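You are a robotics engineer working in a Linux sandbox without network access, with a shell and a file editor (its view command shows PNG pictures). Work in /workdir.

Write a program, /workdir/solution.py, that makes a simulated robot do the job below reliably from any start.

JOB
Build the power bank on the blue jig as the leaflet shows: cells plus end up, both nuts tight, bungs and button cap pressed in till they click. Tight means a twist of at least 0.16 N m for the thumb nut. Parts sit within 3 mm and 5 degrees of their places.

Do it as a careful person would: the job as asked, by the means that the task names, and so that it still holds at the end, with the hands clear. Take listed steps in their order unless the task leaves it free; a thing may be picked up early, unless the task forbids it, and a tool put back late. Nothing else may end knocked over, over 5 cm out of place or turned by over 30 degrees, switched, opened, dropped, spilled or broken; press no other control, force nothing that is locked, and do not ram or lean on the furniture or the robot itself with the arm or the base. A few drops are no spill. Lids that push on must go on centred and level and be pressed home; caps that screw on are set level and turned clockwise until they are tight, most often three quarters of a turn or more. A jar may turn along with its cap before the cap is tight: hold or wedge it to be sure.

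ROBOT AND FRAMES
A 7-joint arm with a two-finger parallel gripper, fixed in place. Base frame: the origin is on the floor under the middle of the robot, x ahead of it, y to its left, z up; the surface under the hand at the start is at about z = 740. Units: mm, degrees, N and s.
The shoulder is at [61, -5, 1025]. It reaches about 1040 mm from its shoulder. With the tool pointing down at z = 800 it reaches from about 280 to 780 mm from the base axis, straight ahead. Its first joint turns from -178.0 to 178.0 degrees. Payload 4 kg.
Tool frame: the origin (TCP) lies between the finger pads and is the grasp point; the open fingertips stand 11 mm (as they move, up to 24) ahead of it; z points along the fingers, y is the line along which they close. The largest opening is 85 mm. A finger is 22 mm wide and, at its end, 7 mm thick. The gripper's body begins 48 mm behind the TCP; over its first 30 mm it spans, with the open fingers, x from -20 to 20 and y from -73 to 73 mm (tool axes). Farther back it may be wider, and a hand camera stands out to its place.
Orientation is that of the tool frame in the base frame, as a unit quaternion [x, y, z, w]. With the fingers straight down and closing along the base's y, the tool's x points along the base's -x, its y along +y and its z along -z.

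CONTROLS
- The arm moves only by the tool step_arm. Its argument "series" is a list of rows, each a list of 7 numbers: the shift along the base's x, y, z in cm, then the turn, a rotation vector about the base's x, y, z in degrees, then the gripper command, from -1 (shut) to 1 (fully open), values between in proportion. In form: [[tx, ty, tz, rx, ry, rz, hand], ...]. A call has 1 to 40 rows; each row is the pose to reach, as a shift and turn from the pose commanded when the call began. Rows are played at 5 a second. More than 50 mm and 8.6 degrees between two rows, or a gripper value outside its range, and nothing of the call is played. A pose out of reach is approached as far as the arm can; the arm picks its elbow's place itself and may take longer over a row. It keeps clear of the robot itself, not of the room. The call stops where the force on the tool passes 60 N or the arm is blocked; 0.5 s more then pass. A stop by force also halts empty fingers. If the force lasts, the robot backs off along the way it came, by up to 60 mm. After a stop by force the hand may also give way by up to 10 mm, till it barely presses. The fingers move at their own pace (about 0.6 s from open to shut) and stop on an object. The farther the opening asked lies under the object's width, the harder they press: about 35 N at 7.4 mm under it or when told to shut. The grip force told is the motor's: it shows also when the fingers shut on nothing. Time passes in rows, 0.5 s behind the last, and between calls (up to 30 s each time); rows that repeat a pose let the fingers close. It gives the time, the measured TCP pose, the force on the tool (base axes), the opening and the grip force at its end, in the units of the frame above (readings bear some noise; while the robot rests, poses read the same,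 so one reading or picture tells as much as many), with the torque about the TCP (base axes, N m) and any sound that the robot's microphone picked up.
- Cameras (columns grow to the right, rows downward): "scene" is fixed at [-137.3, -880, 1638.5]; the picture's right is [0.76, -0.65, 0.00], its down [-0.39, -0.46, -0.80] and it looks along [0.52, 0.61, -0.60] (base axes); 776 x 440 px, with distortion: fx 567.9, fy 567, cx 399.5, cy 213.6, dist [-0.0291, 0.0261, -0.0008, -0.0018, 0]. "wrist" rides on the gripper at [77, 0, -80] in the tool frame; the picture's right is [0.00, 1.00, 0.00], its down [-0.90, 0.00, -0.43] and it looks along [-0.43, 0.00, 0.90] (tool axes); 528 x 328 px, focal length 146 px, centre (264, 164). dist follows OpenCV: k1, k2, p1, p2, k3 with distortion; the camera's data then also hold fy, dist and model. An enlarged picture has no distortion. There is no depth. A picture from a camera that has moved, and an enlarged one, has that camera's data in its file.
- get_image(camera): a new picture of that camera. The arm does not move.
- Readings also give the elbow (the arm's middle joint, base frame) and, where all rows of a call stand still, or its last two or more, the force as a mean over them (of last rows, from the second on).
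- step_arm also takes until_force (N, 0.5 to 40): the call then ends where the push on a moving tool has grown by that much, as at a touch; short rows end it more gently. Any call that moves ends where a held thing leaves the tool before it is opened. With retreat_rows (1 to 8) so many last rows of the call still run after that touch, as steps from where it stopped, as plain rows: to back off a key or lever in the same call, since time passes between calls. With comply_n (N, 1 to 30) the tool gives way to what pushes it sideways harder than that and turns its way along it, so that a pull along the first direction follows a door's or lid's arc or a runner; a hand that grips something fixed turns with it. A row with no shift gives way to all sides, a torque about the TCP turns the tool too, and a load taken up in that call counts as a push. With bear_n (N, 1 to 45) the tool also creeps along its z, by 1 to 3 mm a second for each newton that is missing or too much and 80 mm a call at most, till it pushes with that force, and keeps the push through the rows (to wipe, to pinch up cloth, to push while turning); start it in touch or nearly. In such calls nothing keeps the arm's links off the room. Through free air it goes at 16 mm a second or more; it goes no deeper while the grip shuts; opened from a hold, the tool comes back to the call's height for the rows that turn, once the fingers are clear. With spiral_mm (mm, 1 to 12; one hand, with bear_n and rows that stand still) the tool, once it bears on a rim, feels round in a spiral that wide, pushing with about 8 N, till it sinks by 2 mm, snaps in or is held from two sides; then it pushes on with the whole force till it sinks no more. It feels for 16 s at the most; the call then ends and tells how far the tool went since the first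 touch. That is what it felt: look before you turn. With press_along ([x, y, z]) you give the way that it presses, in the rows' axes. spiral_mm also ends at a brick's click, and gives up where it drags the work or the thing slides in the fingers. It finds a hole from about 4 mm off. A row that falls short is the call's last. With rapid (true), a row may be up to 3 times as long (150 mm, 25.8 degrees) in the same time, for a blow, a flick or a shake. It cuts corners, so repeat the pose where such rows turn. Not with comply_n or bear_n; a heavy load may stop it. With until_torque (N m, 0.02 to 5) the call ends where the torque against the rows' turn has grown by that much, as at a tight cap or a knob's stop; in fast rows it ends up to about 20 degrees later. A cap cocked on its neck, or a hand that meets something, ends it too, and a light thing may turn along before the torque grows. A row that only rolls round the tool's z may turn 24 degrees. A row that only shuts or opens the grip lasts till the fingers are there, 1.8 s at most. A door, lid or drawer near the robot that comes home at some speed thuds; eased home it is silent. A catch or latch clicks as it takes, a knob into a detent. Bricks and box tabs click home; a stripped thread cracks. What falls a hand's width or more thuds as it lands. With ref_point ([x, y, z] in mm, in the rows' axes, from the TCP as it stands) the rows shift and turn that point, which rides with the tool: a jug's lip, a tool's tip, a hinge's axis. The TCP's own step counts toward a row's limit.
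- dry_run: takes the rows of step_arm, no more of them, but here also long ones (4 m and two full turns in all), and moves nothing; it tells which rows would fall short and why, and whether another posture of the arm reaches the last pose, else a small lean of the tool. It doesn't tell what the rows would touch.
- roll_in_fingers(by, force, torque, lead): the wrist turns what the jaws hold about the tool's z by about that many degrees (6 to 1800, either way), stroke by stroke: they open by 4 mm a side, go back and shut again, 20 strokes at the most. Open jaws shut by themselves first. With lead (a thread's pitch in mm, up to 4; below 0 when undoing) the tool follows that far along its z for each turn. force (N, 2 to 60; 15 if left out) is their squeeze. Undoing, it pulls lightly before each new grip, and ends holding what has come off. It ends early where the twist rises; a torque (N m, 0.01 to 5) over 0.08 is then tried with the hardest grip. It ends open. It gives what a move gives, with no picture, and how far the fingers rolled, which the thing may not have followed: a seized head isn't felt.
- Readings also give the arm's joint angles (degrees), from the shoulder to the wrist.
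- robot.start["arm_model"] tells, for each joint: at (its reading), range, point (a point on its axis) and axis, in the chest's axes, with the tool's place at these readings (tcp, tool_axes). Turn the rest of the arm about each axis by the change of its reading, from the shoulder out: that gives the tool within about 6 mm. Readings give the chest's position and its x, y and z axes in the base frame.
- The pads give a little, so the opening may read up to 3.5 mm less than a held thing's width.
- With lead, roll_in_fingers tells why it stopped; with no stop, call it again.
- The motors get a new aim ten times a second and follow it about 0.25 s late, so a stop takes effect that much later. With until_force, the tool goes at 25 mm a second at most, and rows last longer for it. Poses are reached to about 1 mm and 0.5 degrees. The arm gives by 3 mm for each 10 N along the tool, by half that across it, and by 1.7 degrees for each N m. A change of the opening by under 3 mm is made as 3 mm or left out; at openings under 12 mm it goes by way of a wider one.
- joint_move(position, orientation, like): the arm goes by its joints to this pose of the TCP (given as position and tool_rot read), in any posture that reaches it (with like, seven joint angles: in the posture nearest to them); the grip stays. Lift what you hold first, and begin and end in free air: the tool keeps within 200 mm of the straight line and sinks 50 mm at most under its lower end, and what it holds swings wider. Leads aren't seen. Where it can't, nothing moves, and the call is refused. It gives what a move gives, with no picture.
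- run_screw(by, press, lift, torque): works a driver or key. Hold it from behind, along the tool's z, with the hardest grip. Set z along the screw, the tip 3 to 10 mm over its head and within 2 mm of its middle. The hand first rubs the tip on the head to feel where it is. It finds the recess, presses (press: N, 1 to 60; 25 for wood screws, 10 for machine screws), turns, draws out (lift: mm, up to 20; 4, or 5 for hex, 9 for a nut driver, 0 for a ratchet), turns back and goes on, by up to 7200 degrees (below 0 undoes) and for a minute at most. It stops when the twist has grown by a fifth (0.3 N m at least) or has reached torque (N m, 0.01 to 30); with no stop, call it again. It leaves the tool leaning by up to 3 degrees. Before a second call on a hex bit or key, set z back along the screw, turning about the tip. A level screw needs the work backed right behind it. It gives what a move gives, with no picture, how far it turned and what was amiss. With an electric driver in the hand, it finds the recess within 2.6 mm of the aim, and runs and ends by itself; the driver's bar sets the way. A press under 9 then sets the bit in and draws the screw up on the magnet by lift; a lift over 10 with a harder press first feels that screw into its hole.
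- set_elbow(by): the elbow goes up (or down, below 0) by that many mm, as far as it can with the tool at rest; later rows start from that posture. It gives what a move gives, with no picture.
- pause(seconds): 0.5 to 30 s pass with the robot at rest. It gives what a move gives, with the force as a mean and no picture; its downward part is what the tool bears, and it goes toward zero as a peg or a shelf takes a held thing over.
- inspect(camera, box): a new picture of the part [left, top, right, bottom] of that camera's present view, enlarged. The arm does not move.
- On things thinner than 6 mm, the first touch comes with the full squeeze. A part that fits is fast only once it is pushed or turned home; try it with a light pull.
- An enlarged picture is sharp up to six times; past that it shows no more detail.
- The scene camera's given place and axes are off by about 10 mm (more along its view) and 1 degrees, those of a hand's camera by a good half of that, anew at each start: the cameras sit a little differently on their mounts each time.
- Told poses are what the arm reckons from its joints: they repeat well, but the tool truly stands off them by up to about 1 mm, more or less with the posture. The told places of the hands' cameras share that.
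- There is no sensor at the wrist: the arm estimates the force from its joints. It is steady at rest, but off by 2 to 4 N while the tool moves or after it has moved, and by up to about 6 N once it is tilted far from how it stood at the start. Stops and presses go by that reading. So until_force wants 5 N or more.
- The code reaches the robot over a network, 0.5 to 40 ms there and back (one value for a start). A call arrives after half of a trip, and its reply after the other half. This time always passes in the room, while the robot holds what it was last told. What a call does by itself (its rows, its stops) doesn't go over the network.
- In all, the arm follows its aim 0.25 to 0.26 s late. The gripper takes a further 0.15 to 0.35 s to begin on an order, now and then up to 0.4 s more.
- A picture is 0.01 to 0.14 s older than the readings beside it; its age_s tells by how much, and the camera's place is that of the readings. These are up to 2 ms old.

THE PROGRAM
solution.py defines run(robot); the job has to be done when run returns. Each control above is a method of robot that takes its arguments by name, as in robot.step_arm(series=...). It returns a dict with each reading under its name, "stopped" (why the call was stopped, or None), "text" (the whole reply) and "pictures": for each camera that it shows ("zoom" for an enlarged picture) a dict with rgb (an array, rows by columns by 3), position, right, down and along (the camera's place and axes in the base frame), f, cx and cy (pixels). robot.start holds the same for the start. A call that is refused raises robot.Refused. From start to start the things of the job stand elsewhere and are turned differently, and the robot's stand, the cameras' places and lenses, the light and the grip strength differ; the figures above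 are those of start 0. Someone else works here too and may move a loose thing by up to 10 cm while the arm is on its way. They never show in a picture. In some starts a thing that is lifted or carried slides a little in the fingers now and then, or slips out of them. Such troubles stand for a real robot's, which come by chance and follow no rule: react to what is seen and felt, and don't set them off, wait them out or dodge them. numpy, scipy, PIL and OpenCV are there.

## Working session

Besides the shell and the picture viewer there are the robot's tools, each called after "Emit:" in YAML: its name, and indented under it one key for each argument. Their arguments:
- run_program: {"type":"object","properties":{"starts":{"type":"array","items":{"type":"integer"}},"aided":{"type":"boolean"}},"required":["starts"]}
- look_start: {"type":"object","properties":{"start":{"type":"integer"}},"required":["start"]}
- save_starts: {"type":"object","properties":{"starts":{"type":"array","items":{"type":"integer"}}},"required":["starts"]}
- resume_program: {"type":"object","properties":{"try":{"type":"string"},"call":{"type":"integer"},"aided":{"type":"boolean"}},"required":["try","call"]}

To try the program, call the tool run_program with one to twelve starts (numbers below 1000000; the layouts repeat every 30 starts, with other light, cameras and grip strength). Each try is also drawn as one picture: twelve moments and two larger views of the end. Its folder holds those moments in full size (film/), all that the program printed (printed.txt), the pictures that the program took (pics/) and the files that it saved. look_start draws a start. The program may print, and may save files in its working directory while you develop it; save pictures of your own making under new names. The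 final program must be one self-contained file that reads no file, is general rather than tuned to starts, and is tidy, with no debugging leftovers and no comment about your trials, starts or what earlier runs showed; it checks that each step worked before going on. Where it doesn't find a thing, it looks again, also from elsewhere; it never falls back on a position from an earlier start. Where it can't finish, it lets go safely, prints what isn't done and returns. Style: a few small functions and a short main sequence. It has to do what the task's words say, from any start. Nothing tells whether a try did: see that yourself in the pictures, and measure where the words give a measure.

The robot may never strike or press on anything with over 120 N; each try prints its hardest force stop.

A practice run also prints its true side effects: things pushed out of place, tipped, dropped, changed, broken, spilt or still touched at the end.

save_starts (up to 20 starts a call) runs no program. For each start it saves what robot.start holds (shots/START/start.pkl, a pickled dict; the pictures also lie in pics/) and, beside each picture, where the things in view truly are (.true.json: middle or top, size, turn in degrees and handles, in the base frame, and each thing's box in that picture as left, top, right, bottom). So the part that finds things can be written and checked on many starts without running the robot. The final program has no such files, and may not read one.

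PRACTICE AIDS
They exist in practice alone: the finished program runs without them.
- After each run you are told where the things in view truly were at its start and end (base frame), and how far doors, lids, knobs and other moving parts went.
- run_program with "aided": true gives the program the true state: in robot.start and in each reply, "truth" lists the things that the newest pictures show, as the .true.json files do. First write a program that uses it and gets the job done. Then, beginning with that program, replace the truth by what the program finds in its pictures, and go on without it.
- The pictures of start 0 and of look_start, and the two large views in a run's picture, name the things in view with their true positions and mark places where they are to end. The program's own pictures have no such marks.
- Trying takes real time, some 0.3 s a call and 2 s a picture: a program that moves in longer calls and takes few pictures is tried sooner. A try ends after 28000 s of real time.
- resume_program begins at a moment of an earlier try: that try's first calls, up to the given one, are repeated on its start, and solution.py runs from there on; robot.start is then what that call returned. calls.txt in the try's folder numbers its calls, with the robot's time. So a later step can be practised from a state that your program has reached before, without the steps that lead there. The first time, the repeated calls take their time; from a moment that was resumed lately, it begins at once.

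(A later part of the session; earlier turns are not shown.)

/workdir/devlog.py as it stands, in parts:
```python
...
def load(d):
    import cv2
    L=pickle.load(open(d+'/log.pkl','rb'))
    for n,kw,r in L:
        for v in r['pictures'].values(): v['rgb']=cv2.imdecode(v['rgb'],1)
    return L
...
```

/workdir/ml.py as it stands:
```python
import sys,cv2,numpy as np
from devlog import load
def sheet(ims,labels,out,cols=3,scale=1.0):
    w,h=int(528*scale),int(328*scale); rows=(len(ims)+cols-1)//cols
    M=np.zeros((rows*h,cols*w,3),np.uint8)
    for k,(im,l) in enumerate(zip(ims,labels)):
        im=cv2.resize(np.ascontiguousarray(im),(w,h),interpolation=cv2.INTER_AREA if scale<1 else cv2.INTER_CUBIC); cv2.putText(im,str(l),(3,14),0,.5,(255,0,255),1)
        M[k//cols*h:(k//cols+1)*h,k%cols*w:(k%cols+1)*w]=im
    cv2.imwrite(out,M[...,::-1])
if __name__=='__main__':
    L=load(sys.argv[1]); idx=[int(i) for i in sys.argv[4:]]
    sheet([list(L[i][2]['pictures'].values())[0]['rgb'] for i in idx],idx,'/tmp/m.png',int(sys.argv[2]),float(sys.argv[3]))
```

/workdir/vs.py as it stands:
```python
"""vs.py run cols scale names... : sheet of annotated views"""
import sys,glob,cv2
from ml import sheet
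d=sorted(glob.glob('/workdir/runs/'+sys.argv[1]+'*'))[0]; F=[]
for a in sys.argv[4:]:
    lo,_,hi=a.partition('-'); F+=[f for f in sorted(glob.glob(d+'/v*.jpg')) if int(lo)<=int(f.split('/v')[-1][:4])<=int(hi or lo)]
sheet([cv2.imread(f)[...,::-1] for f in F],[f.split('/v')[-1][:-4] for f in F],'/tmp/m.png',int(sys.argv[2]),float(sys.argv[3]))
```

Emit:
run_program:
  starts: [150,151,152,153,154,155,156,157,162,164,166,169]

```text
start 150: the program ran to its end; ended at 1750 s after 943 calls; force stops 0; side effects: none; picture: runs/031_start150/film.png
truly, at the start (base frame, mm): cell cradle middle [664.0, 197.0, 800.0], turned 82.0 degrees; round cell middle [382.0, 340.0, 772.0], turned -86.0 degrees; round cell middle [500.0, 301.0, 780.0], turned -44.0 degrees; round cell middle [415.0, 104.0, 772.0], turned -63.0 degrees; round cell middle [707.0, 442.0, 772.0], turned 127.0 degrees; round cell middle [611.0, 250.0, 772.0], turned 109.0 degrees; round cell middle [648.0, 33.0, 772.0], turned 83.0 degrees; brass pillar middle [681.0, 88.0, 763.0], turned -151.0 degrees; nylon spacer middle [453.0, -226.0, 744.0], turned 102.0 degrees; brass pillar middle [550.0, 344.0, 771.0], turned 15.0 degrees; nylon spacer middle [473.0, -243.0, 746.0], turned -87.0 degrees; contact bar middle [523.0, -220.0, 760.0], turned -90.0 degrees; booster board middle [588.0, -220.0, 762.0], turned -90.0 degrees; case sleeve middle [755.0, 313.0, 785.0], turned -90.0 degrees; port lid middle [653.0, -220.0, 760.0], turned -90.0 degrees; thumb nut middle [750.0, -232.0, 746.0], turned 7.0 degrees
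truly, at the end (base frame, mm): cell cradle middle [546.0, 4.0, 812.0], turned -90.0 degrees; case sleeve middle [547.0, 4.0, 807.0], turned -90.0 degrees; port lid middle [546.0, 4.0, 857.0], turned -90.0 degrees; thumb nut middle [750.0, -232.0, 746.0], turned 7.0 degrees; thumb nut middle [662.0, -432.0, 754.0], turned 27.0 degrees; dust bung middle [433.0, -271.0, 748.0], turned 57.0 degrees; dust bung middle [705.0, -276.0, 748.0], turned 118.0 degrees; button cap middle [348.0, -8.0, 748.0], turned -122.0 degrees; kit board middle [591.0, -285.0, 749.0], turned -90.0 degrees
cell: stopped in row 7: the held thing left the tool; trying again
cell: injected: the held thing left the tool; trying again
cell: the held thing left the tool; trying again
sleeve: injected: the held thing left the tool; trying again
lid: injected: the held thing left the tool; trying again
lid: it is not in its place; trying again
bung: the bung has moved; trying again
bung: stopped in row 5: the held thing left the tool; trying again
lid: stopped in row 12: the held thing left the tool; trying again
bung: stopped in row 13: the held thing left the tool; trying again
dev trouble limit
real time 2794 cpu 309 MB 368 calls 944 pics 276

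start 151: the program ran to its end; ended at 2292 s after 1075 calls; force stops 0; side effects: none; picture: runs/031_start151/film.png
truly, at the start (base frame, mm): cell cradle middle [595.0, 326.0, 800.0], turned -69.0 degrees; round cell middle [324.0, 345.0, 772.0], turned 18.0 degrees; round cell middle [401.0, 237.0, 780.0], turned -54.0 degrees; round cell middle [541.0, 196.0, 772.0], turned -17.0 degrees; round cell middle [741.0, 426.0, 772.0], turned 172.0 degrees; round cell middle [450.0, 224.0, 780.0], turned 96.0 degrees; round cell middle [633.0, 42.0, 772.0], turned 130.0 degrees; brass pillar middle [456.0, 73.0, 763.0], turned 29.0 degrees; nylon spacer middle [375.0, -290.0, 744.0], turned -144.0 degrees; brass pillar middle [523.0, 437.0, 763.0], turned -101.0 degrees; nylon spacer middle [444.0, -437.0, 744.0], turned 73.0 degrees; contact bar middle [459.0, -154.0, 760.0], turned -89.0 degrees; booster board middle [524.0, -152.0, 762.0], turned -89.0 degrees; case sleeve middle [750.0, 245.0, 785.0], turned -104.0 degrees; port lid middle [589.0, -151.0, 760.0], turned -89.0 degrees; thumb nut middle [429.0, -267.0, 754.0], turned -120.0 degrees
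truly, at the end (base frame, mm): cell cradle middle [546.0, 55.0, 812.0], turned 90.0 degrees; case sleeve middle [547.0, 55.0, 807.0], turned 90.0 degrees; port lid middle [547.0, 55.0, 857.0], turned -90.0 degrees; thumb nut middle [547.0, -14.0, 867.0], turned -121.0 degrees; thumb nut middle [546.0, 124.0, 867.0], turned 61.0 degrees; dust bung middle [547.0, 88.0, 862.0], turned -90.0 degrees; dust bung middle [547.0, 23.0, 862.0], turned 90.0 degrees; button cap middle [547.0, 55.0, 862.0], turned -164.0 degrees; cell stand middle [419.0, 206.0, 751.0], turned -104.0 degrees; kit board middle [528.0, -217.0, 749.0], turned -89.0 degrees; leaflet middle [913.0, 14.0, 873.0], turned -88.0 degrees
cell: injected: the held thing left the tool; trying again
board: stopped in row 11: the held thing left the tool; trying again
sleeve: injected: the held thing left the tool; trying again
lid: injected: the held thing left the tool; trying again
bung: injected: the held thing left the tool; trying again
The power bank is built.
real time 4106 cpu 346 MB 383 calls 1074 pics 297

start 152: the program ran to its end; ended at 2219 s after 1012 calls; force stops 0; side effects: none; picture: runs/031_start152/film.png
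truly, at the start (base frame, mm): cell cradle middle [565.0, 562.0, 800.0], turned -24.0 degrees; round cell middle [410.0, 442.0, 772.0], turned 140.0 degrees; round cell middle [511.0, 380.0, 780.0], turned -40.0 degrees; round cell middle [328.0, 186.0, 772.0], turned 6.0 degrees; round cell middle [561.0, 430.0, 780.0], turned 60.0 degrees; round cell middle [561.0, 380.0, 780.0], turned 110.0 degrees; round cell middle [742.0, 184.0, 772.0], turned -113.0 degrees; brass pillar middle [664.0, 51.0, 763.0], turned 77.0 degrees; nylon spacer middle [472.0, -276.0, 746.0], turned 96.0 degrees; brass pillar middle [774.0, 510.0, 763.0], turned -83.0 degrees; nylon spacer middle [751.0, -352.0, 744.0], turned -160.0 degrees; contact bar middle [523.0, -120.0, 760.0], turned -90.0 degrees; booster board middle [588.0, -120.0, 762.0], turned -90.0 degrees; case sleeve middle [698.0, 391.0, 785.0], turned -99.0 degrees; port lid middle [653.0, -120.0, 760.0], turned -90.0 degrees; thumb nut middle [440.0, -18.0, 746.0], turned 83.0 degrees
truly, at the end (base frame, mm): cell cradle middle [547.0, 105.0, 812.0], turned 90.0 degrees; case sleeve middle [546.0, 105.0, 807.0], turned 90.0 degrees; port lid middle [546.0, 105.0, 857.0], turned 90.0 degrees; thumb nut middle [547.0, 36.0, 867.0], turned 66.0 degrees; thumb nut middle [547.0, 174.0, 867.0], turned -167.0 degrees; dust bung middle [546.0, 137.0, 862.0], turned -90.0 degrees; dust bung middle [546.0, 73.0, 862.0], turned -90.0 degrees; button cap middle [546.0, 105.0, 862.0], turned 47.0 degrees; cell stand middle [536.0, 355.0, 751.0], turned -90.0 degrees; leaflet middle [879.0, -9.0, 873.0], turned -92.0 degrees; kit board middle [591.0, -185.0, 749.0], turned -90.0 degrees
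spacer: the spacer has moved; trying again
sleeve: injected: the held thing left the tool; trying again
lid: injected: the held thing left the tool; trying again
The power bank is built.
real time 4022 cpu 303 MB 367 calls 1013 pics 277

start 153: the program ran to its end; ended at 1677 s after 738 calls; force stops 0; side effects: none; picture: runs/031_start153/film.png
truly, at the start (base frame, mm): cell cradle middle [667.0, 333.0, 800.0], turned -91.0 degrees; round cell middle [316.0, 323.0, 772.0], turned 70.0 degrees; round cell middle [469.0, 432.0, 772.0], turned -148.0 degrees; round cell middle [412.0, 244.0, 772.0], turned -54.0 degrees; round cell middle [427.0, 397.0, 772.0], turned -92.0 degrees; round cell middle [569.0, 360.0, 780.0], turned 116.0 degrees; round cell middle [638.0, 182.0, 772.0], turned -113.0 degrees; brass pillar middle [421.0, 44.0, 763.0], turned 81.0 degrees; nylon spacer middle [420.0, -304.0, 744.0], turned -118.0 degrees; brass pillar middle [437.0, 158.0, 763.0], turned 63.0 degrees; nylon spacer middle [434.0, -343.0, 744.0], turned -89.0 degrees; contact bar middle [523.0, -120.0, 760.0], turned -90.0 degrees; booster board middle [588.0, -120.0, 762.0], turned -90.0 degrees; case sleeve middle [700.0, 479.0, 785.0], turned 8.0 degrees; port lid middle [653.0, -120.0, 760.0], turned -90.0 degrees; thumb nut middle [616.0, -362.0, 746.0], turned -1.0 degrees
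truly, at the end (base frame, mm): cell cradle middle [546.0, 105.0, 812.0], turned 90.0 degrees; case sleeve middle [547.0, 105.0, 807.0], turned 90.0 degrees; port lid middle [547.0, 105.0, 857.0], turned 90.0 degrees; thumb nut middle [547.0, 36.0, 867.0], turned 18.0 degrees; thumb nut middle [547.0, 174.0, 867.0], turned -137.0 degrees; dust bung middle [547.0, 137.0, 862.0], turned 90.0 degrees; dust bung middle [547.0, 74.0, 862.0], turned 90.0 degrees; button cap middle [547.0, 105.0, 862.0], turned 93.0 degrees; cell stand middle [547.0, 332.0, 751.0], turned -84.0 degrees; leaflet middle [886.0, 61.0, 873.0], turned -91.0 degrees; kit board middle [591.0, -185.0, 749.0], turned -90.0 degrees
sleeve: injected: the held thing left the tool; trying again
thumb nut: the thumb nut has moved; trying again
The power bank is built.
real time 3264 cpu 226 MB 373 calls 739 pics 223

start 154: the program ran to its end; ended at 1664 s after 752 calls; force stops 0; side effects: none; picture: runs/031_start154/film.png
truly, at the start (base frame, mm): cell cradle middle [428.0, 481.0, 800.0], turned 93.0 degrees; round cell middle [416.0, 328.0, 772.0], turned -154.0 degrees; round cell middle [450.0, 279.0, 772.0], turned 113.0 degrees; round cell middle [390.0, 48.0, 772.0], turned -147.0 degrees; round cell middle [566.0, 448.0, 772.0], turned 54.0 degrees; round cell middle [610.0, 268.0, 772.0], turned 37.0 degrees; round cell middle [656.0, 67.0, 772.0], turned -82.0 degrees; brass pillar middle [451.0, 84.0, 763.0], turned -166.0 degrees; nylon spacer middle [400.0, -288.0, 744.0], turned -28.0 degrees; brass pillar middle [635.0, 16.0, 763.0], turned -38.0 degrees; nylon spacer middle [495.0, -274.0, 752.0], turned -114.0 degrees; contact bar middle [523.0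, -169.0, 760.0], turned -90.0 degrees; booster board middle [588.0, -170.0, 762.0], turned -90.0 degrees; case sleeve middle [678.0, 300.0, 785.0], turned 85.0 degrees; port lid middle [653.0, -170.0, 760.0], turned -90.0 degrees; thumb nut middle [752.0, -177.0, 746.0], turned -122.0 degrees
truly, at the end (base frame, mm): cell cradle middle [546.0, 55.0, 812.0], turned 90.0 degrees; case sleeve middle [546.0, 55.0, 807.0], turned 90.0 degrees; port lid middle [546.0, 55.0, 857.0], turned 90.0 degrees; thumb nut middle [547.0, 124.0, 867.0], turned -119.0 degrees; thumb nut middle [546.0, -14.0, 867.0], turned -134.0 degrees; dust bung middle [546.0, 87.0, 862.0], turned 90.0 degrees; dust bung middle [546.0, 23.0, 862.0], turned -90.0 degrees; button cap middle [546.0, 55.0, 862.0], turned -13.0 degrees; cell stand middle [536.0, 305.0, 751.0], turned -90.0 degrees; leaflet middle [897.0, 48.0, 873.0], turned -86.0 degrees; kit board middle [591.0, -235.0, 749.0], turned -90.0 degrees
sleeve: injected: the held thing left the tool; trying again
lid: injected: the held thing left the tool; trying again
The power bank is built.
real time 3276 cpu 191 MB 370 calls 753 pics 207

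start 155: the program ran to its end; ended at 2047 s after 923 calls; force stops 0; side effects: none; picture: runs/031_start155/film.png
truly, at the start (base frame, mm): cell cradle middle [664.0, 210.0, 800.0], turned -28.0 degrees; round cell middle [556.0, 402.0, 772.0], turned 49.0 degrees; round cell middle [430.0, 269.0, 780.0], turned -49.0 degrees; round cell middle [422.0, 219.0, 780.0], turned 1.0 degrees; round cell middle [678.0, 422.0, 772.0], turned 144.0 degrees; round cell middle [479.0, 261.0, 780.0], turned 101.0 degrees; round cell middle [715.0, -12.0, 772.0], turned -114.0 degrees; brass pillar middle [408.0, 384.0, 763.0], turned -166.0 degrees; nylon spacer middle [625.0, -358.0, 752.0], turned -33.0 degrees; brass pillar middle [566.0, 367.0, 763.0], turned -171.0 degrees; nylon spacer middle [725.0, -91.0, 744.0], turned -24.0 degrees; contact bar middle [528.0, -208.0, 760.0], turned -89.0 degrees; booster board middle [593.0, -207.0, 762.0], turned -89.0 degrees; case sleeve middle [828.0, 360.0, 785.0], turned -131.0 degrees; port lid middle [658.0, -206.0, 760.0], turned -89.0 degrees; thumb nut middle [636.0, -63.0, 746.0], turned 52.0 degrees
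truly, at the end (base frame, mm): cell cradle middle [546.0, 5.0, 812.0], turned 90.0 degrees; case sleeve middle [546.0, 5.0, 807.0], turned -90.0 degrees; port lid middle [547.0, 5.0, 857.0], turned 90.0 degrees; thumb nut middle [546.0, -64.0, 867.0], turned 37.0 degrees; thumb nut middle [546.0, 74.0, 867.0], turned -64.0 degrees; dust bung middle [547.0, 37.0, 862.0], turned 90.0 degrees; dust bung middle [547.0, -27.0, 862.0], turned 91.0 degrees; button cap middle [547.0, 5.0, 862.0], turned 122.0 degrees; cell stand middle [451.0, 240.0, 751.0], turned -99.0 degrees; leaflet middle [896.0, -79.0, 873.0], turned -89.0 degrees; kit board middle [597.0, -272.0, 749.0], turned -89.0 degrees
cell: injected: the held thing left the tool; trying again
pillar: injected: the held thing left the tool; trying again
spacer: the spacer has moved; trying again
sleeve: it is not in its place; trying again
The power bank is built.
real time 3661 cpu 343 MB 418 calls 923 pics 277

start 156: the program ran to its end; ended at 1776 s after 808 calls; force stops 0; side effects: none; picture: runs/031_start156/film.png
truly, at the start (base frame, mm): cell cradle middle [684.0, 199.0, 800.0], turned -174.0 degrees; round cell middle [378.0, 441.0, 772.0], turned 87.0 degrees; round cell middle [353.0, 252.0, 772.0], turned 41.0 degrees; round cell middle [421.0, 330.0, 772.0], turned -102.0 degrees; round cell middle [699.0, 530.0, 772.0], turned -56.0 degrees; round cell middle [466.0, 322.0, 772.0], turned 89.0 degrees; round cell middle [682.0, 109.0, 772.0], turned 180.0 degrees; brass pillar middle [422.0, 166.0, 763.0], turned -92.0 degrees; nylon spacer middle [482.0, -147.0, 744.0], turned 51.0 degrees; brass pillar middle [805.0, 463.0, 763.0], turned -44.0 degrees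; nylon spacer middle [728.0, 67.0, 744.0], turned 131.0 degrees; contact bar middle [557.0, -146.0, 760.0], turned -94.0 degrees; booster board middle [622.0, -150.0, 762.0], turned -94.0 degrees; case sleeve middle [640.0, 376.0, 785.0], turned -109.0 degrees; port lid middle [687.0, -154.0, 760.0], turned -94.0 degrees; thumb nut middle [412.0, -89.0, 746.0], turned -111.0 degrees
truly, at the end (base frame, mm): cell cradle middle [546.0, 105.0, 812.0], turned -90.0 degrees; case sleeve middle [546.0, 105.0, 807.0], turned 90.0 degrees; port lid middle [546.0, 105.0, 857.0], turned -90.0 degrees; thumb nut middle [546.0, 36.0, 867.0], turned -120.0 degrees; thumb nut middle [545.0, 174.0, 867.0], turned -26.0 degrees; dust bung middle [546.0, 137.0, 862.0], turned 90.0 degrees; dust bung middle [546.0, 73.0, 862.0], turned -90.0 degrees; button cap middle [546.0, 105.0, 862.0], turned 116.0 degrees; cell stand middle [536.0, 355.0, 751.0], turned -90.0 degrees; leaflet middle [882.0, 153.0, 873.0], turned -88.0 degrees
sleeve: injected: the held thing left the tool; trying again
lid: injected: the held thing left the tool; trying again
The power bank is built.
real time 3363 cpu 192 MB 372 calls 809 pics 219

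start 157: the program ran to its end; ended at 1951 s after 900 calls; force stops 0; side effects: none; picture: runs/031_start157/film.png
truly, at the start (base frame, mm): cell cradle middle [682.0, 270.0, 800.0], turned 12.0 degrees; round cell middle [345.0, 395.0, 772.0], turned 119.0 degrees; round cell middle [350.0, 265.0, 772.0], turned 52.0 degrees; round cell middle [469.0, 218.0, 772.0], turned -136.0 degrees; round cell middle [622.0, 438.0, 772.0], turned -109.0 degrees; round cell middle [631.0, 351.0, 772.0], turned -10.0 degrees; round cell middle [715.0, 83.0, 772.0], turned -161.0 degrees; brass pillar middle [376.0, 327.0, 763.0], turned -129.0 degrees; nylon spacer middle [364.0, -83.0, 746.0], turned 105.0 degrees; brass pillar middle [667.0, 21.0, 763.0], turned -160.0 degrees; nylon spacer middle [697.0, -9.0, 744.0], turned -104.0 degrees; contact bar middle [432.0, -150.0, 760.0], turned -76.0 degrees; booster board middle [495.0, -135.0, 762.0], turned -76.0 degrees; case sleeve middle [723.0, 412.0, 785.0], turned -106.0 degrees; port lid middle [558.0, -119.0, 760.0], turned -76.0 degrees; thumb nut middle [690.0, -187.0, 746.0], turned -100.0 degrees
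truly, at the end (base frame, mm): cell cradle middle [546.0, 105.0, 812.0], turned 90.0 degrees; case sleeve middle [547.0, 106.0, 807.0], turned -90.0 degrees; port lid middle [546.0, 105.0, 857.0], turned -90.0 degrees; thumb nut middle [547.0, 36.0, 867.0], turned -176.0 degrees; thumb nut middle [546.0, 174.0, 867.0], turned -61.0 degrees; dust bung middle [546.0, 73.0, 862.0], turned -90.0 degrees; dust bung middle [546.0, 138.0, 862.0], turned -90.0 degrees; button cap middle [546.0, 105.0, 862.0], turned -120.0 degrees; cell stand middle [536.0, 355.0, 751.0], turned -90.0 degrees; leaflet middle [905.0, 56.0, 873.0], turned -91.0 degrees; kit board middle [513.0, -197.0, 749.0], turned -76.0 degrees
sleeve: injected: the held thing left the tool; trying again
lid: injected: the held thing left the tool; trying again
thumb nut: the thumb nut has moved; trying again
The power bank is built.
real time 3761 cpu 244 MB 372 calls 901 pics 247

start 162: the program ran to its end; ended at 1942 s after 888 calls; force stops 0; side effects: none; picture: runs/031_start162/film.png
truly, at the start (base frame, mm): cell cradle middle [458.0, 553.0, 800.0], turned 149.0 degrees; round cell middle [428.0, 432.0, 772.0], turned 48.0 degrees; round cell middle [524.0, 382.0, 780.0], turned -42.0 degrees; round cell middle [469.0, 201.0, 772.0], turned -146.0 degrees; round cell middle [803.0, 427.0, 772.0], turned -83.0 degrees; round cell middle [574.0, 380.0, 780.0], turned 108.0 degrees; round cell middle [728.0, 261.0, 772.0], turned -93.0 degrees; brass pillar middle [603.0, 103.0, 763.0], turned 7.0 degrees; nylon spacer middle [785.0, -305.0, 744.0], turned -127.0 degrees; brass pillar middle [646.0, 463.0, 763.0], turned 155.0 degrees; nylon spacer middle [344.0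, -122.0, 744.0], turned -127.0 degrees; contact bar middle [523.0, -120.0, 760.0], turned -90.0 degrees; booster board middle [588.0, -120.0, 762.0], turned -90.0 degrees; case sleeve middle [683.0, 139.0, 785.0], turned 123.0 degrees; port lid middle [653.0, -120.0, 760.0], turned -90.0 degrees; thumb nut middle [415.0, 85.0, 746.0], turned -52.0 degrees
truly, at the end (base frame, mm): cell cradle middle [546.0, 105.0, 812.0], turned 90.0 degrees; case sleeve middle [546.0, 105.0, 807.0], turned -90.0 degrees; port lid middle [547.0, 105.0, 857.0], turned -90.0 degrees; thumb nut middle [546.0, 36.0, 867.0], turned -87.0 degrees; thumb nut middle [547.0, 174.0, 867.0], turned -139.0 degrees; dust bung middle [546.0, 73.0, 862.0], turned 90.0 degrees; dust bung middle [547.0, 137.0, 862.0], turned -90.0 degrees; button cap middle [547.0, 105.0, 862.0], turned 28.0 degrees; cell stand middle [548.0, 356.0, 751.0], turned -92.0 degrees; leaflet middle [896.0, 164.0, 873.0], turned -92.0 degrees; kit board middle [591.0, -185.0, 749.0], turned -90.0 degrees
sleeve: injected: the held thing left the tool; trying again
lid: injected: the held thing left the tool; trying again
The power bank is built.
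real time 3763 cpu 289 MB 377 calls 889 pics 243

start 164: the program ran to its end; ended at 1172 s after 589 calls; force stops 0; side effects: none; picture: runs/031_start164/film.png
truly, at the start (base frame, mm): cell cradle middle [712.0, 104.0, 800.0], turned -81.0 degrees; round cell middle [498.0, 515.0, 772.0], turned 84.0 degrees; round cell middle [413.0, 399.0, 772.0], turned 60.0 degrees; round cell middle [511.0, 330.0, 780.0], turned 10.0 degrees; round cell middle [632.0, 486.0, 772.0], turned -88.0 degrees; round cell middle [742.0, 259.0, 772.0], turned 77.0 degrees; round cell middle [672.0, 324.0, 772.0], turned -27.0 degrees; brass pillar middle [654.0, 372.0, 763.0], turned 52.0 degrees; nylon spacer middle [630.0, -398.0, 744.0], turned -100.0 degrees; brass pillar middle [455.0, 211.0, 763.0], turned -23.0 degrees; nylon spacer middle [418.0, -19.0, 744.0], turned 173.0 degrees; contact bar middle [532.0, -114.0, 760.0], turned -85.0 degrees; booster board middle [597.0, -108.0, 762.0], turned -85.0 degrees; case sleeve middle [754.0, 409.0, 785.0], turned -68.0 degrees; port lid middle [661.0, -103.0, 760.0], turned -85.0 degrees; thumb nut middle [721.0, -390.0, 746.0], turned 148.0 degrees
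truly, at the end (base frame, mm): cell cradle middle [546.0, 105.0, 812.0], turned -90.0 degrees; round cell middle [547.0, 94.0, 789.0], turned 2.0 degrees; round cell middle [547.0, 52.0, 789.0], turned 104.0 degrees; round cell middle [547.0, 73.0, 789.0], turned -152.0 degrees; round cell middle [547.0, 157.0, 789.0], turned -51.0 degrees; round cell middle [547.0, 137.0, 789.0], turned 137.0 degrees; round cell middle [546.0, 115.0, 789.0], turned 14.0 degrees; brass pillar middle [546.0, 174.0, 799.0], turned 106.0 degrees; nylon spacer middle [547.0, 174.0, 836.0], turned -64.0 degrees; brass pillar middle [546.0, 36.0, 799.0], turned -135.0 degrees; nylon spacer middle [546.0, 35.0, 836.0], turned 175.0 degrees; contact bar middle [546.0, 104.0, 827.0], turned -90.0 degrees; booster board middle [571.0, -14.0, 747.0], turned 5.0 degrees; case sleeve middle [754.0, 409.0, 785.0], turned -68.0 degrees; port lid middle [660.0, -103.0, 760.0], turned -86.0 degrees; thumb nut middle [721.0, -390.0, 746.0], turned 148.0 degrees
cell: injected: the held thing left the tool; trying again
cell: injected: the held thing left the tool; trying again
contact bar: the part did not go in; trying again
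board: injected: the held thing left the tool; trying again
board: the board was not gripped; trying again
board: there is no way to get at the board; trying again
board: there is no way to get at the board; trying again
board: there is no way to get at the board; trying again
board: there is no way to get at the board; trying again
dev trouble limit
real time 2273 cpu 446 MB 371 calls 590 pics 171

start 166: the program ran to its end; ended at 2024 s after 885 calls; force stops 0; side effects: none; picture: runs/031_start166/film.png
truly, at the start (base frame, mm): cell cradle middle [637.0, 93.0, 800.0], turned 106.0 degrees; round cell middle [381.0, 498.0, 772.0], turned 53.0 degrees; round cell middle [366.0, 386.0, 772.0], turned 140.0 degrees; round cell middle [471.0, 282.0, 772.0], turned 8.0 degrees; round cell middle [509.0, 473.0, 772.0], turned -133.0 degrees; round cell middle [601.0, 363.0, 780.0], turned 116.0 degrees; round cell middle [738.0, 130.0, 772.0], turned 56.0 degrees; brass pillar middle [421.0, 389.0, 763.0], turned 69.0 degrees; nylon spacer middle [624.0, -262.0, 752.0], turned -20.0 degrees; brass pillar middle [556.0, 507.0, 763.0], turned 164.0 degrees; nylon spacer middle [287.0, 6.0, 744.0], turned -22.0 degrees; contact bar middle [523.0, -120.0, 760.0], turned -90.0 degrees; booster board middle [588.0, -120.0, 762.0], turned -90.0 degrees; case sleeve middle [719.0, 401.0, 785.0], turned -84.0 degrees; port lid middle [653.0, -120.0, 760.0], turned -90.0 degrees; thumb nut middle [415.0, -260.0, 746.0], turned -80.0 degrees
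truly, at the end (base frame, mm): cell cradle middle [546.0, 105.0, 812.0], turned -90.0 degrees; case sleeve middle [546.0, 104.0, 807.0], turned 90.0 degrees; port lid middle [546.0, 104.0, 857.0], turned 90.0 degrees; thumb nut middle [546.0, 174.0, 867.0], turned -177.0 degrees; thumb nut middle [546.0, 36.0, 867.0], turned 46.0 degrees; dust bung middle [546.0, 136.0, 862.0], turned 90.0 degrees; dust bung middle [546.0, 72.0, 862.0], turned 90.0 degrees; button cap middle [546.0, 104.0, 862.0], turned -109.0 degrees; cell stand middle [579.0, 335.0, 751.0], turned -84.0 degrees; leaflet middle [887.0, 50.0, 873.0], turned -95.0 degrees; kit board middle [591.0, -185.0, 749.0], turned -90.0 degrees
spacer: the spacer has moved; trying again
sleeve: injected: the held thing left the tool; trying again
thumb nut: injected: the held thing left the tool; trying again
thumb nut: the fingers met something by the thumb nut; trying again
The power bank is built.
real time 3703 cpu 344 MB 371 calls 886 pics 276

start 169: the program ran to its end; ended at 2264 s after 1021 calls; force stops 0; side effects: none; picture: runs/031_start169/film.png
truly, at the start (base frame, mm): cell cradle middle [751.0, 135.0, 800.0], turned -172.0 degrees; round cell middle [407.0, 400.0, 772.0], turned -38.0 degrees; round cell middle [477.0, 216.0, 772.0], turned -108.0 degrees; round cell middle [495.0, 62.0, 772.0], turned 120.0 degrees; round cell middle [527.0, 474.0, 772.0], turned -172.0 degrees; round cell middle [628.0, 339.0, 780.0], turned 107.0 degrees; round cell middle [685.0, -22.0, 772.0], turned 26.0 degrees; brass pillar middle [691.0, 68.0, 763.0], turned 98.0 degrees; nylon spacer middle [787.0, -339.0, 744.0], turned -14.0 degrees; brass pillar middle [539.0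, 39.0, 763.0], turned 83.0 degrees; nylon spacer middle [487.0, -106.0, 744.0], turned 82.0 degrees; contact bar middle [573.0, -170.0, 760.0], turned -90.0 degrees; booster board middle [638.0, -170.0, 762.0], turned -90.0 degrees; case sleeve middle [846.0, 378.0, 785.0], turned -179.0 degrees; port lid middle [703.0, -170.0, 760.0], turned -90.0 degrees; thumb nut middle [371.0, -207.0, 746.0], turned -163.0 degrees
truly, at the end (base frame, mm): cell cradle middle [596.0, 55.0, 812.0], turned -90.0 degrees; case sleeve middle [597.0, 55.0, 807.0], turned 90.0 degrees; port lid middle [596.0, 56.0, 857.0], turned -90.0 degrees; thumb nut middle [596.0, -14.0, 867.0], turned -162.0 degrees; thumb nut middle [596.0, 124.0, 867.0], turned -74.0 degrees; dust bung middle [596.0, 23.0, 862.0], turned -90.0 degrees; dust bung middle [596.0, 88.0, 862.0], turned -90.0 degrees; button cap middle [596.0, 56.0, 862.0], turned 16.0 degrees; cell stand middle [600.0, 316.0, 751.0], turned -93.0 degrees; leaflet middle [953.0, 7.0, 873.0], turned -90.0 degrees; kit board middle [641.0, -235.0, 749.0], turned -90.0 degrees
cradle: injected: the held thing left the tool; trying again
sleeve: injected: the held thing left the tool; trying again
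lid: injected: the held thing left the tool; trying again
The power bank is built.
real time 3878 cpu 287 MB 371 calls 1022 pics 277
```

```bash
cd /workdir && rm -f /tmp/m.png && cat > ends.py <<'EOF'
import sys,cv2,glob,numpy as np
ims=[]
for d in sorted(glob.glob(f'/workdir/runs/{sys.argv[1]}_*')):
    a=cv2.imread(sorted(glob.glob(d+'/film/*'))[-1])
    h=cv2.cvtColor(a,cv2.COLOR_BGR2HSV); m=((h[...,0]<17)&(h[...,1]>130)&(h[...,2]>40)).astype(np.float32)
    c=cv2.minMaxLoc(cv2.GaussianBlur(m,(0,0),9))[3]
    im=cv2.resize(cv2.getRectSubPix(a,(72,86),(c[0],c[1]-4)),None,fx=3,fy=3,interpolation=cv2.INTER_CUBIC); cv2.putText(im,d.split('start')[-1],(5,20),0,.7,(255,0,255),2); ims.append(im)
ims+=[0*ims[0]]*(-len(ims)%6)
cv2.imwrite('/tmp/m.png',np.vstack([np.hstack(ims[i:i+6]) for i in range(0,len(ims),6)]))
EOF
python ends.py 031; for d in runs/031_*; do echo ${d##*start} $(grep -A1 "measure sleeve" $d/trace.txt | grep vote | awk '{printf "%s ",$3}') "|" $(grep sank $d/trace.txt | awk '{printf "%s ",$3}'); done; echo; sed -n '/===== contact bar/,$p' runs/031_start164/trace.txt | grep -v "vote\|astray" | cut -c1-150 | awk '!/lower/ || n++<6 || n%9==0' | head -64
```

```text
150 0.32 0.37 | True
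151 0.24 -1.09 -1.09 1.1 1.13 0.53 | False in stopped in
152 0.47 -1.2 1.18 0.3 | False stopped stopped stopped
153 0.55 1.14 1.01 0.26 | in stopped stopped
154 0.27 0.28 | False in [-0.47, stopped
155 0.54 0.01 0.03 1.1 1.23 0.23 | in [0.29, stopped
156 0.42 -1.1 -1.14 0.24 | False stopped [-0.35, stopped
157 0.46 0.41 | False in [0.21, in
162 0.21 1.07 -1.16 1.08 -1.09 -1.07 0.27 | False stopped in stopped
164 |
166 0.36 0.91 -1.11 0.28 | stopped in in
169 0.62 -1.19 1.17 -1.19 1.19 1.21 1.2 -1.17 1.21 0.29 | False stopped [0.07, [0.46,

[342] ===== contact bar 0
[349] measure bar(532.7,-113.2,759.0 y95.0 t179.9 s0.61) bar(532.6,-113.4,759.3 y95.0 t175.7 s0.62)
[349] plan 0.53 24 [11, 11] drop 0 tool z [-0.0, 0.0, -1.0] [0.0, -0.0, -1.0] held [0.0, -0.0, 22.28]
[351] hover bar(532.3,-112.5,759.0 y95.0 t0.1 s0.60) [-0.43, 0.72, 0.06]
[353] lower [0] end [-0.13, 0.06, 0.17] False [-0.4, -0.1, 0.7] [-0.13, -0.15, 0.05] 35.7
[354] grip 24.1 23.0 [-0.5, -0.1, 0.8]
[358] held 0.5 shift [0.06, 0.1, -0.2] turn [0.0, 0.01, 0.0] 24.1
[358] held 0.56 shift [5.99, 0.09, -0.58] turn [0.0, -0.05, 0.02] 24.1
[360] held 0.45 shift [0.04, 0.07, -0.25] turn [-0.0, 0.02, 0.0] 24.1
[360] held 0.59 shift [6.01, 0.07, -0.54] turn [0.0, -0.11, 0.01] 24.1
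[360] guide rod(546.4,174.1,861.7 y-0.0 t0.0 s0.50) [-0.92, -0.3, -0.01]
[362] lower [50, -3] end [0.71, -0.21, 49.74] True [0.3, 0.7, 0.5] [-0.2, -0.04, 0.11] 24.1
[364] lower [49.74, -3.0] end [-0.31, 0.59, 49.64] True [0.5, 0.1, 0.0] [-0.1, 0.02, -0.03] 24.1
[366] lower [49.64, -3.0] end [0.15, -0.31, 49.74] True [0.3, 0.1, 0.3] [-0.18, -0.11, -0.08] 24.1
[368] lower [49.74, -3.0] end [0.34, -0.18, 49.64] True [0.0, 0.4, 0.7] [-0.22, -0.1, 0.12] 24.1
[370] lower [49.64, -3.0] end [0.2, 0.33, 49.84] True [0.0, -0.1, 0.6] [-0.13, -0.17, -0.04] 24.1
[376] lower [49.74, -3.0] end [0.7, -0.08, 49.84] True [-0.8, 0.2, 1.1] [-0.06, -0.32, 0.07] 24.1
[394] lower [49.74, -3.0] end [-0.27, -0.44, 49.74] True [-0.1, 0.1, 1.3] [-0.28, -0.12, -0.03] 24.1
[412] lower [49.64, -3.0] end [0.16, 0.18, 49.74] True [-0.2, 0.3, 0.6] [-0.07, -0.17, 0.02] 24.1
[425] held 0.48 shift [-0.01, -0.21, -0.02] turn [-0.0, -0.04, -0.05] 24.1
[425] held 0.71 shift [-4.57, -0.13, 1.14] turn [-0.0, 0.53, -0.07] 24.1
[427] held 0.48 shift [-0.0, -0.18, -0.07] turn [-0.0, -0.02, -0.03] 24.1
[427] held 0.73 shift [-4.62, -0.2, -0.29] turn [-0.0, -0.28, -0.02] 24.1
[432] TROUBLE the part did not go in
[439] measure bar(532.0,-113.5,759.9 y-85.1 t0.3 s0.73) bar(532.0,-113.5,760.0 y-85.1 t2.0 s0.72)
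[439] plan 0.62 24 [11, 11] drop 0 tool z [-0.0, -0.0, -1.0] [0.0, -0.0, -1.0] held [0.0, -0.0, 22.28]
[442] hover bar(531.8,-113.3,759.9 y-85.1 t0.3 s0.79) [-0.2, 0.28, -0.01]
[445] grip 24.1 22.8 [-0.3, 0.7, -0.1]
[448] held 0.61 shift [-0.27, 0.12, 0.24] turn [0.0, 0.03, 0.06] 24.1
[448] held 0.63 shift [-0.21, 0.2, 1.65] turn [0.0, 1.14, 0.01] 24.1
[450] held 0.67 shift [-0.12, 0.11, 0.25] turn [0.0, 0.03, 0.07] 24.1
[450] held 0.68 shift [-0.09, 0.18, 1.31] turn [0.0, 0.94, 0.02] 24.1
[450] guide rod(546.9,174.1,861.7 y-0.0 t0.0 s0.65) [-0.46, -0.32, -0.0]
[455] confirm bar(546.9,104.9,826.6 y89.8 t0.0 s0.74) [-0.12, -0.53, 0.46]
[455] checkpoint 455
[455] ===== spacer -69
[461] measure spacer(419.0,-18.4,744.4 y-2.7 t0.7 s0.64) spacer(418.9,-18.4,744.5 y-1.2 t2.8 s0.63)
[461] plan 2.76 11.7 [11, 11] drop 0 tool z [-0.01, -0.01, -1.0] [0.0, -0.0, -1.0] held [0.0, -0.0, 25.6]
[463] hover spacer(418.7,-18.6,744.5 y-2.8 t0.7 s0.58) [-0.34, -0.17, 0.04]
[465] lower [0] end [-0.08, -0.28, 0.03] False [0.0, 0.4, 0.5] [-0.25, -0.14, 0.28] 22.8
[466] grip 11.9 25.0 [-0.1, 0.4, 0.6]
[469] held 0.43 shift [0.31, -0.01, -0.08] turn [0.0, -0.04, -0.0] 11.9
[469] held 0.42 shift [0.31, -0.07, -0.18] turn [0.0, -1.77, -0.0] 11.9
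[471] held 0.48 shift [0.36, 0.01, -0.13] turn [0.0, -0.04, -0.0] 11.9
[471] held 0.48 shift [0.21, -0.0, -0.02] turn [0.0, -1.59, -0.0] 11.9
[471] guide rod(546.8,36.0,861.7 y-0.0 t0.0 s0.44) [0.17, -0.44, -0.0]
[476] confirm spacer(547.9,35.7,836.5 y89.7 t0.0 s0.67) [1.22, -0.69, 1.31]
[476] checkpoint 476
[476] ===== spacer 69
[483] measure spacer(631.1,-398.5,744.4 y1.2 t0.4 s0.60) spacer(630.8,-398.3,744.4 y179.1 t3.2 s0.57)
[483] plan 3.2 11.7 [11, 11] drop 0.16 tool z [0.15, -0.09, -0.99] [0.17, 0.04, -0.98] held [-3.56, -0.0, 26.46]
[485] hover spacer(630.7,-398.1,744.4 y1.4 t0.4 s0.57) [-0.35, 0.36, 0.03]
[488] grip 11.6 25.0 [-0.1, 0.4, 1.6]
[492] held 0.5 shift [0.1, -0.01, -0.45] turn [0.0, -0.04, -0.0] 11.6
[492] held 0.43 shift [-0.5, -0.08, 0.61] turn [0.0, 13.14, -0.0] 11.6
[494] held 0.52 shift [0.14, -0.05, -0.49] turn [-0.0, -0.02, -0.0] 11.6
[494] held 0.44 shift [-0.2, -0.11, 0.33] turn [-0.0, 15.57, -0.0] 11.6
[494] guide rod(547.1,174.4,861.7 y0.0 t0.0 s0.39) [-0.24, -0.04, 0.0]
[499] confirm spacer(547.1,174.8,836.1 y89.7 t0.0 s0.63) [-0.22, 0.41, 0.99]
[499] checkpoint 499
[499] ===== board 0
[506] measure board(597.2,-108.2,756.2 y94.9 t0.7 s0.62) board(597.3,-108.3,756.4 y94.9 t3.8 s0.61)
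[506] plan 0.44 24 [11, 11] drop 0 tool z [-0.01, -0.0, -1.0] [0.0, -0.0, -1.0] held [0.0, -0.0, 21.08]
[508] hover board(597.1,-107.6,756.2 y95.0 t0.7 s0.61) [-0.11, 0.63, 0.01]
```

View /tmp/m.png

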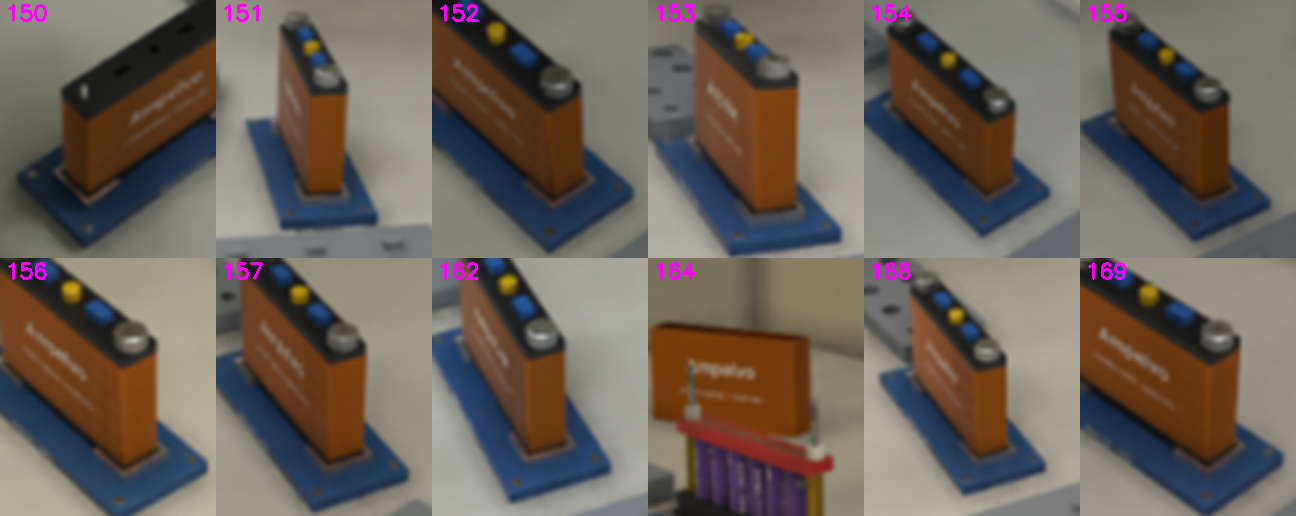

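```bash
cd /workdir && rm -f /tmp/m.png && python vs.py 031_start164 2 1.2 351 360 425 450; sed -n '/===== board/,$p' runs/031_start164/trace.txt | grep -v "vote\|astray" | cut -c1-150 | sed -n '5,24p'
```

```text
[510] lower [0] end [-0.44, 0.1, -0.51] False [-0.5, 0.1, -0.2] [-0.04, -0.2, 0.17] 34.7
[511] grip 24.1 27.8 [-0.5, 0.1, -0.2]
[514] INJECT [568.5, 7.3, 935.6] 15.0
[515] TROUBLE injected: the held thing left the tool
[521] around False board(576.0,-13.3,748.8 y5.3 t0.7 s0.48)
[527] measure board(576.6,-13.0,748.1 y5.0 t179.4 s0.46) board(576.2,-13.0,746.6 y4.9 t166.2 s0.53)
[527] plan 8.96 7.2 [11, 11] drop 0 tool z [0.02, 0.24, -0.97] [0.0, -0.0, -1.0] held [32.0, -0.0, 33.55]
[530] hover board(575.9,-12.7,746.6 y5.0 t13.8 s0.51) [-0.2, 0.31, -0.01]
[532] lower [0] end [-0.42, -0.26, 0.13] False [-0.8, 0.7, -0.1] [-0.2, -0.43, 0.22] 17.7
[533] grip 0.0 22.4 [-0.6, 0.9, -0.5]
[536] TROUBLE the board was not gripped
[543] measure board(576.1,-12.9,745.1 y5.2 t0.3 s0.41) board(576.2,-13.0,743.1 y5.0 t13.7 s0.56)
[546] lower [0] end [0.51, 0.16, 0.29] False [-1.1, 2.2, -0.8] [-0.39, -0.13, 0.17] 0.0
[555] measure board(580.6,-12.8,741.9 y5.0 t0.1 s0.30) board(581.0,-12.7,741.1 y5.0 t4.8 s0.37)
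[561] around False board(571.6,-13.7,741.9 y5.0 t0.2 s0.47)
[567] measure board(571.5,-13.3,742.1 y5.0 t0.2 s0.49) board(571.7,-13.4,741.4 y5.0 t5.1 s0.55)
[567] TROUBLE there is no way to get at the board
[573] measure board(571.5,-13.4,742.0 y5.0 t0.1 s0.49) board(571.5,-13.5,741.4 y5.0 t4.6 s0.55)
[573] TROUBLE there is no way to get at the board
[579] measure board(571.5,-13.3,742.3 y5.0 t0.2 s0.50) board(571.6,-13.4,741.6 y5.0 t4.9 s0.56)
```

View /tmp/m.png

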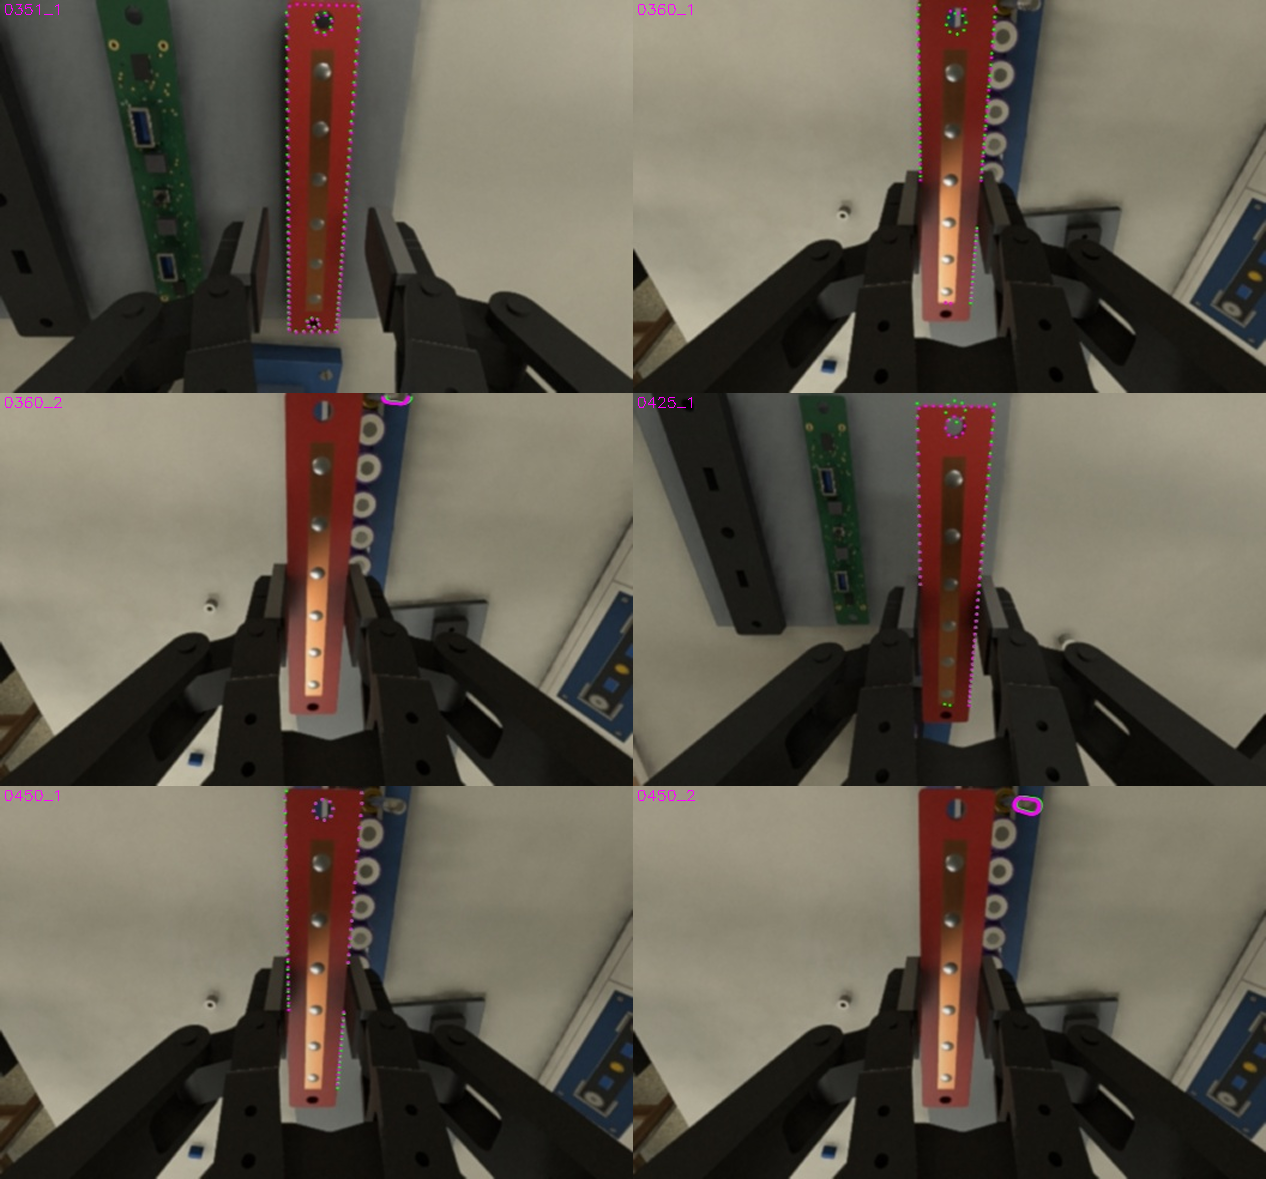

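```bash
cd /workdir && rm -f /tmp/m.png && python vs.py 031_start164 3 0.8 527 530 567; python - <<'EOF'
import pickle,numpy as np
L=pickle.load(open('/workdir/runs/031_start164/log.pkl','rb'))
for i in range(531,536):
    n,kw,r=L[i]; print(i,np.round(r['position'],1),r['opening'],r['grip_force'],r['wrist_force'],r['stopped'])
EOF
grep -h "^\[[0-9]*\] plan [0-9.]* 7.2" -A4 runs/0[23]*/trace.txt | grep "plan\|grip" | cut -c1-110 | tail -14
```

```text
531 [607.1 -17.8 801.6] 17.7 0.1 [1.5, 0.5, 0.0] None
532 [606.7 -17.9 779.8] 17.7 0.0 [-0.8, 0.7, -0.1] None
533 [607.2 -18.  779.6] 0.0 22.4 [-0.6, 0.9, -0.5] None
534 [607.2 -18.  779.6] 18.0 0.1 [-0.6, 0.9, -0.5] None
535 [607.2 -18.  779.6] 18.0 0.1 [-0.6, 0.9, -0.4] None
[484] grip 7.2 44.2 [0.8, -1.8, 3.2]
[551] plan 4.36 7.2 [11, 11] drop 0 tool z [-0.0, 0.0, -1.0] [-0.0, -0.0, -1.0] held [32.0, -0.0, 25.55]
[556] grip 7.2 29.4 [-0.3, -0.1, 2.4]
[391] plan 4.27 7.2 [11, 11] drop 0 tool z [-0.0, 0.0, -1.0] [-0.0, -0.0, -1.0] held [32.0, -0.0, 25.55]
[396] grip 7.2 33.2 [-0.6, -1.1, 3.5]
[501] plan 4.54 7.2 [11, 11] drop 0 tool z [-0.01, -0.01, -1.0] [0.0, -0.0, -1.0] held [34.0, -0.0, 25.55]
[506] grip 7.2 33.1 [-2.6, 0.2, 0.8]
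[531] plan 5.76 7.2 [11, 11] drop 0 tool z [-0.01, -0.01, -1.0] [0.0, -0.0, -1.0] held [36.0, -0.0, 27.05]
[536] grip 7.2 33.4 [-1.0, -0.4, 1.9]
[556] plan 7.08 7.2 [11, 11] drop 0 tool z [-0.22, 0.26, -0.94] [-0.0, -0.34, -0.94] held [40.17, -0.0, 17.88]
[561] grip 7.2 32.7 [-2.0, -0.9, -0.2]
[527] plan 8.96 7.2 [11, 11] drop 0 tool z [0.02, 0.24, -0.97] [0.0, -0.0, -1.0] held [32.0, -0.0, 33.55]
[533] grip 0.0 22.4 [-0.6, 0.9, -0.5]
[536] TROUBLE the board was not gripped
```

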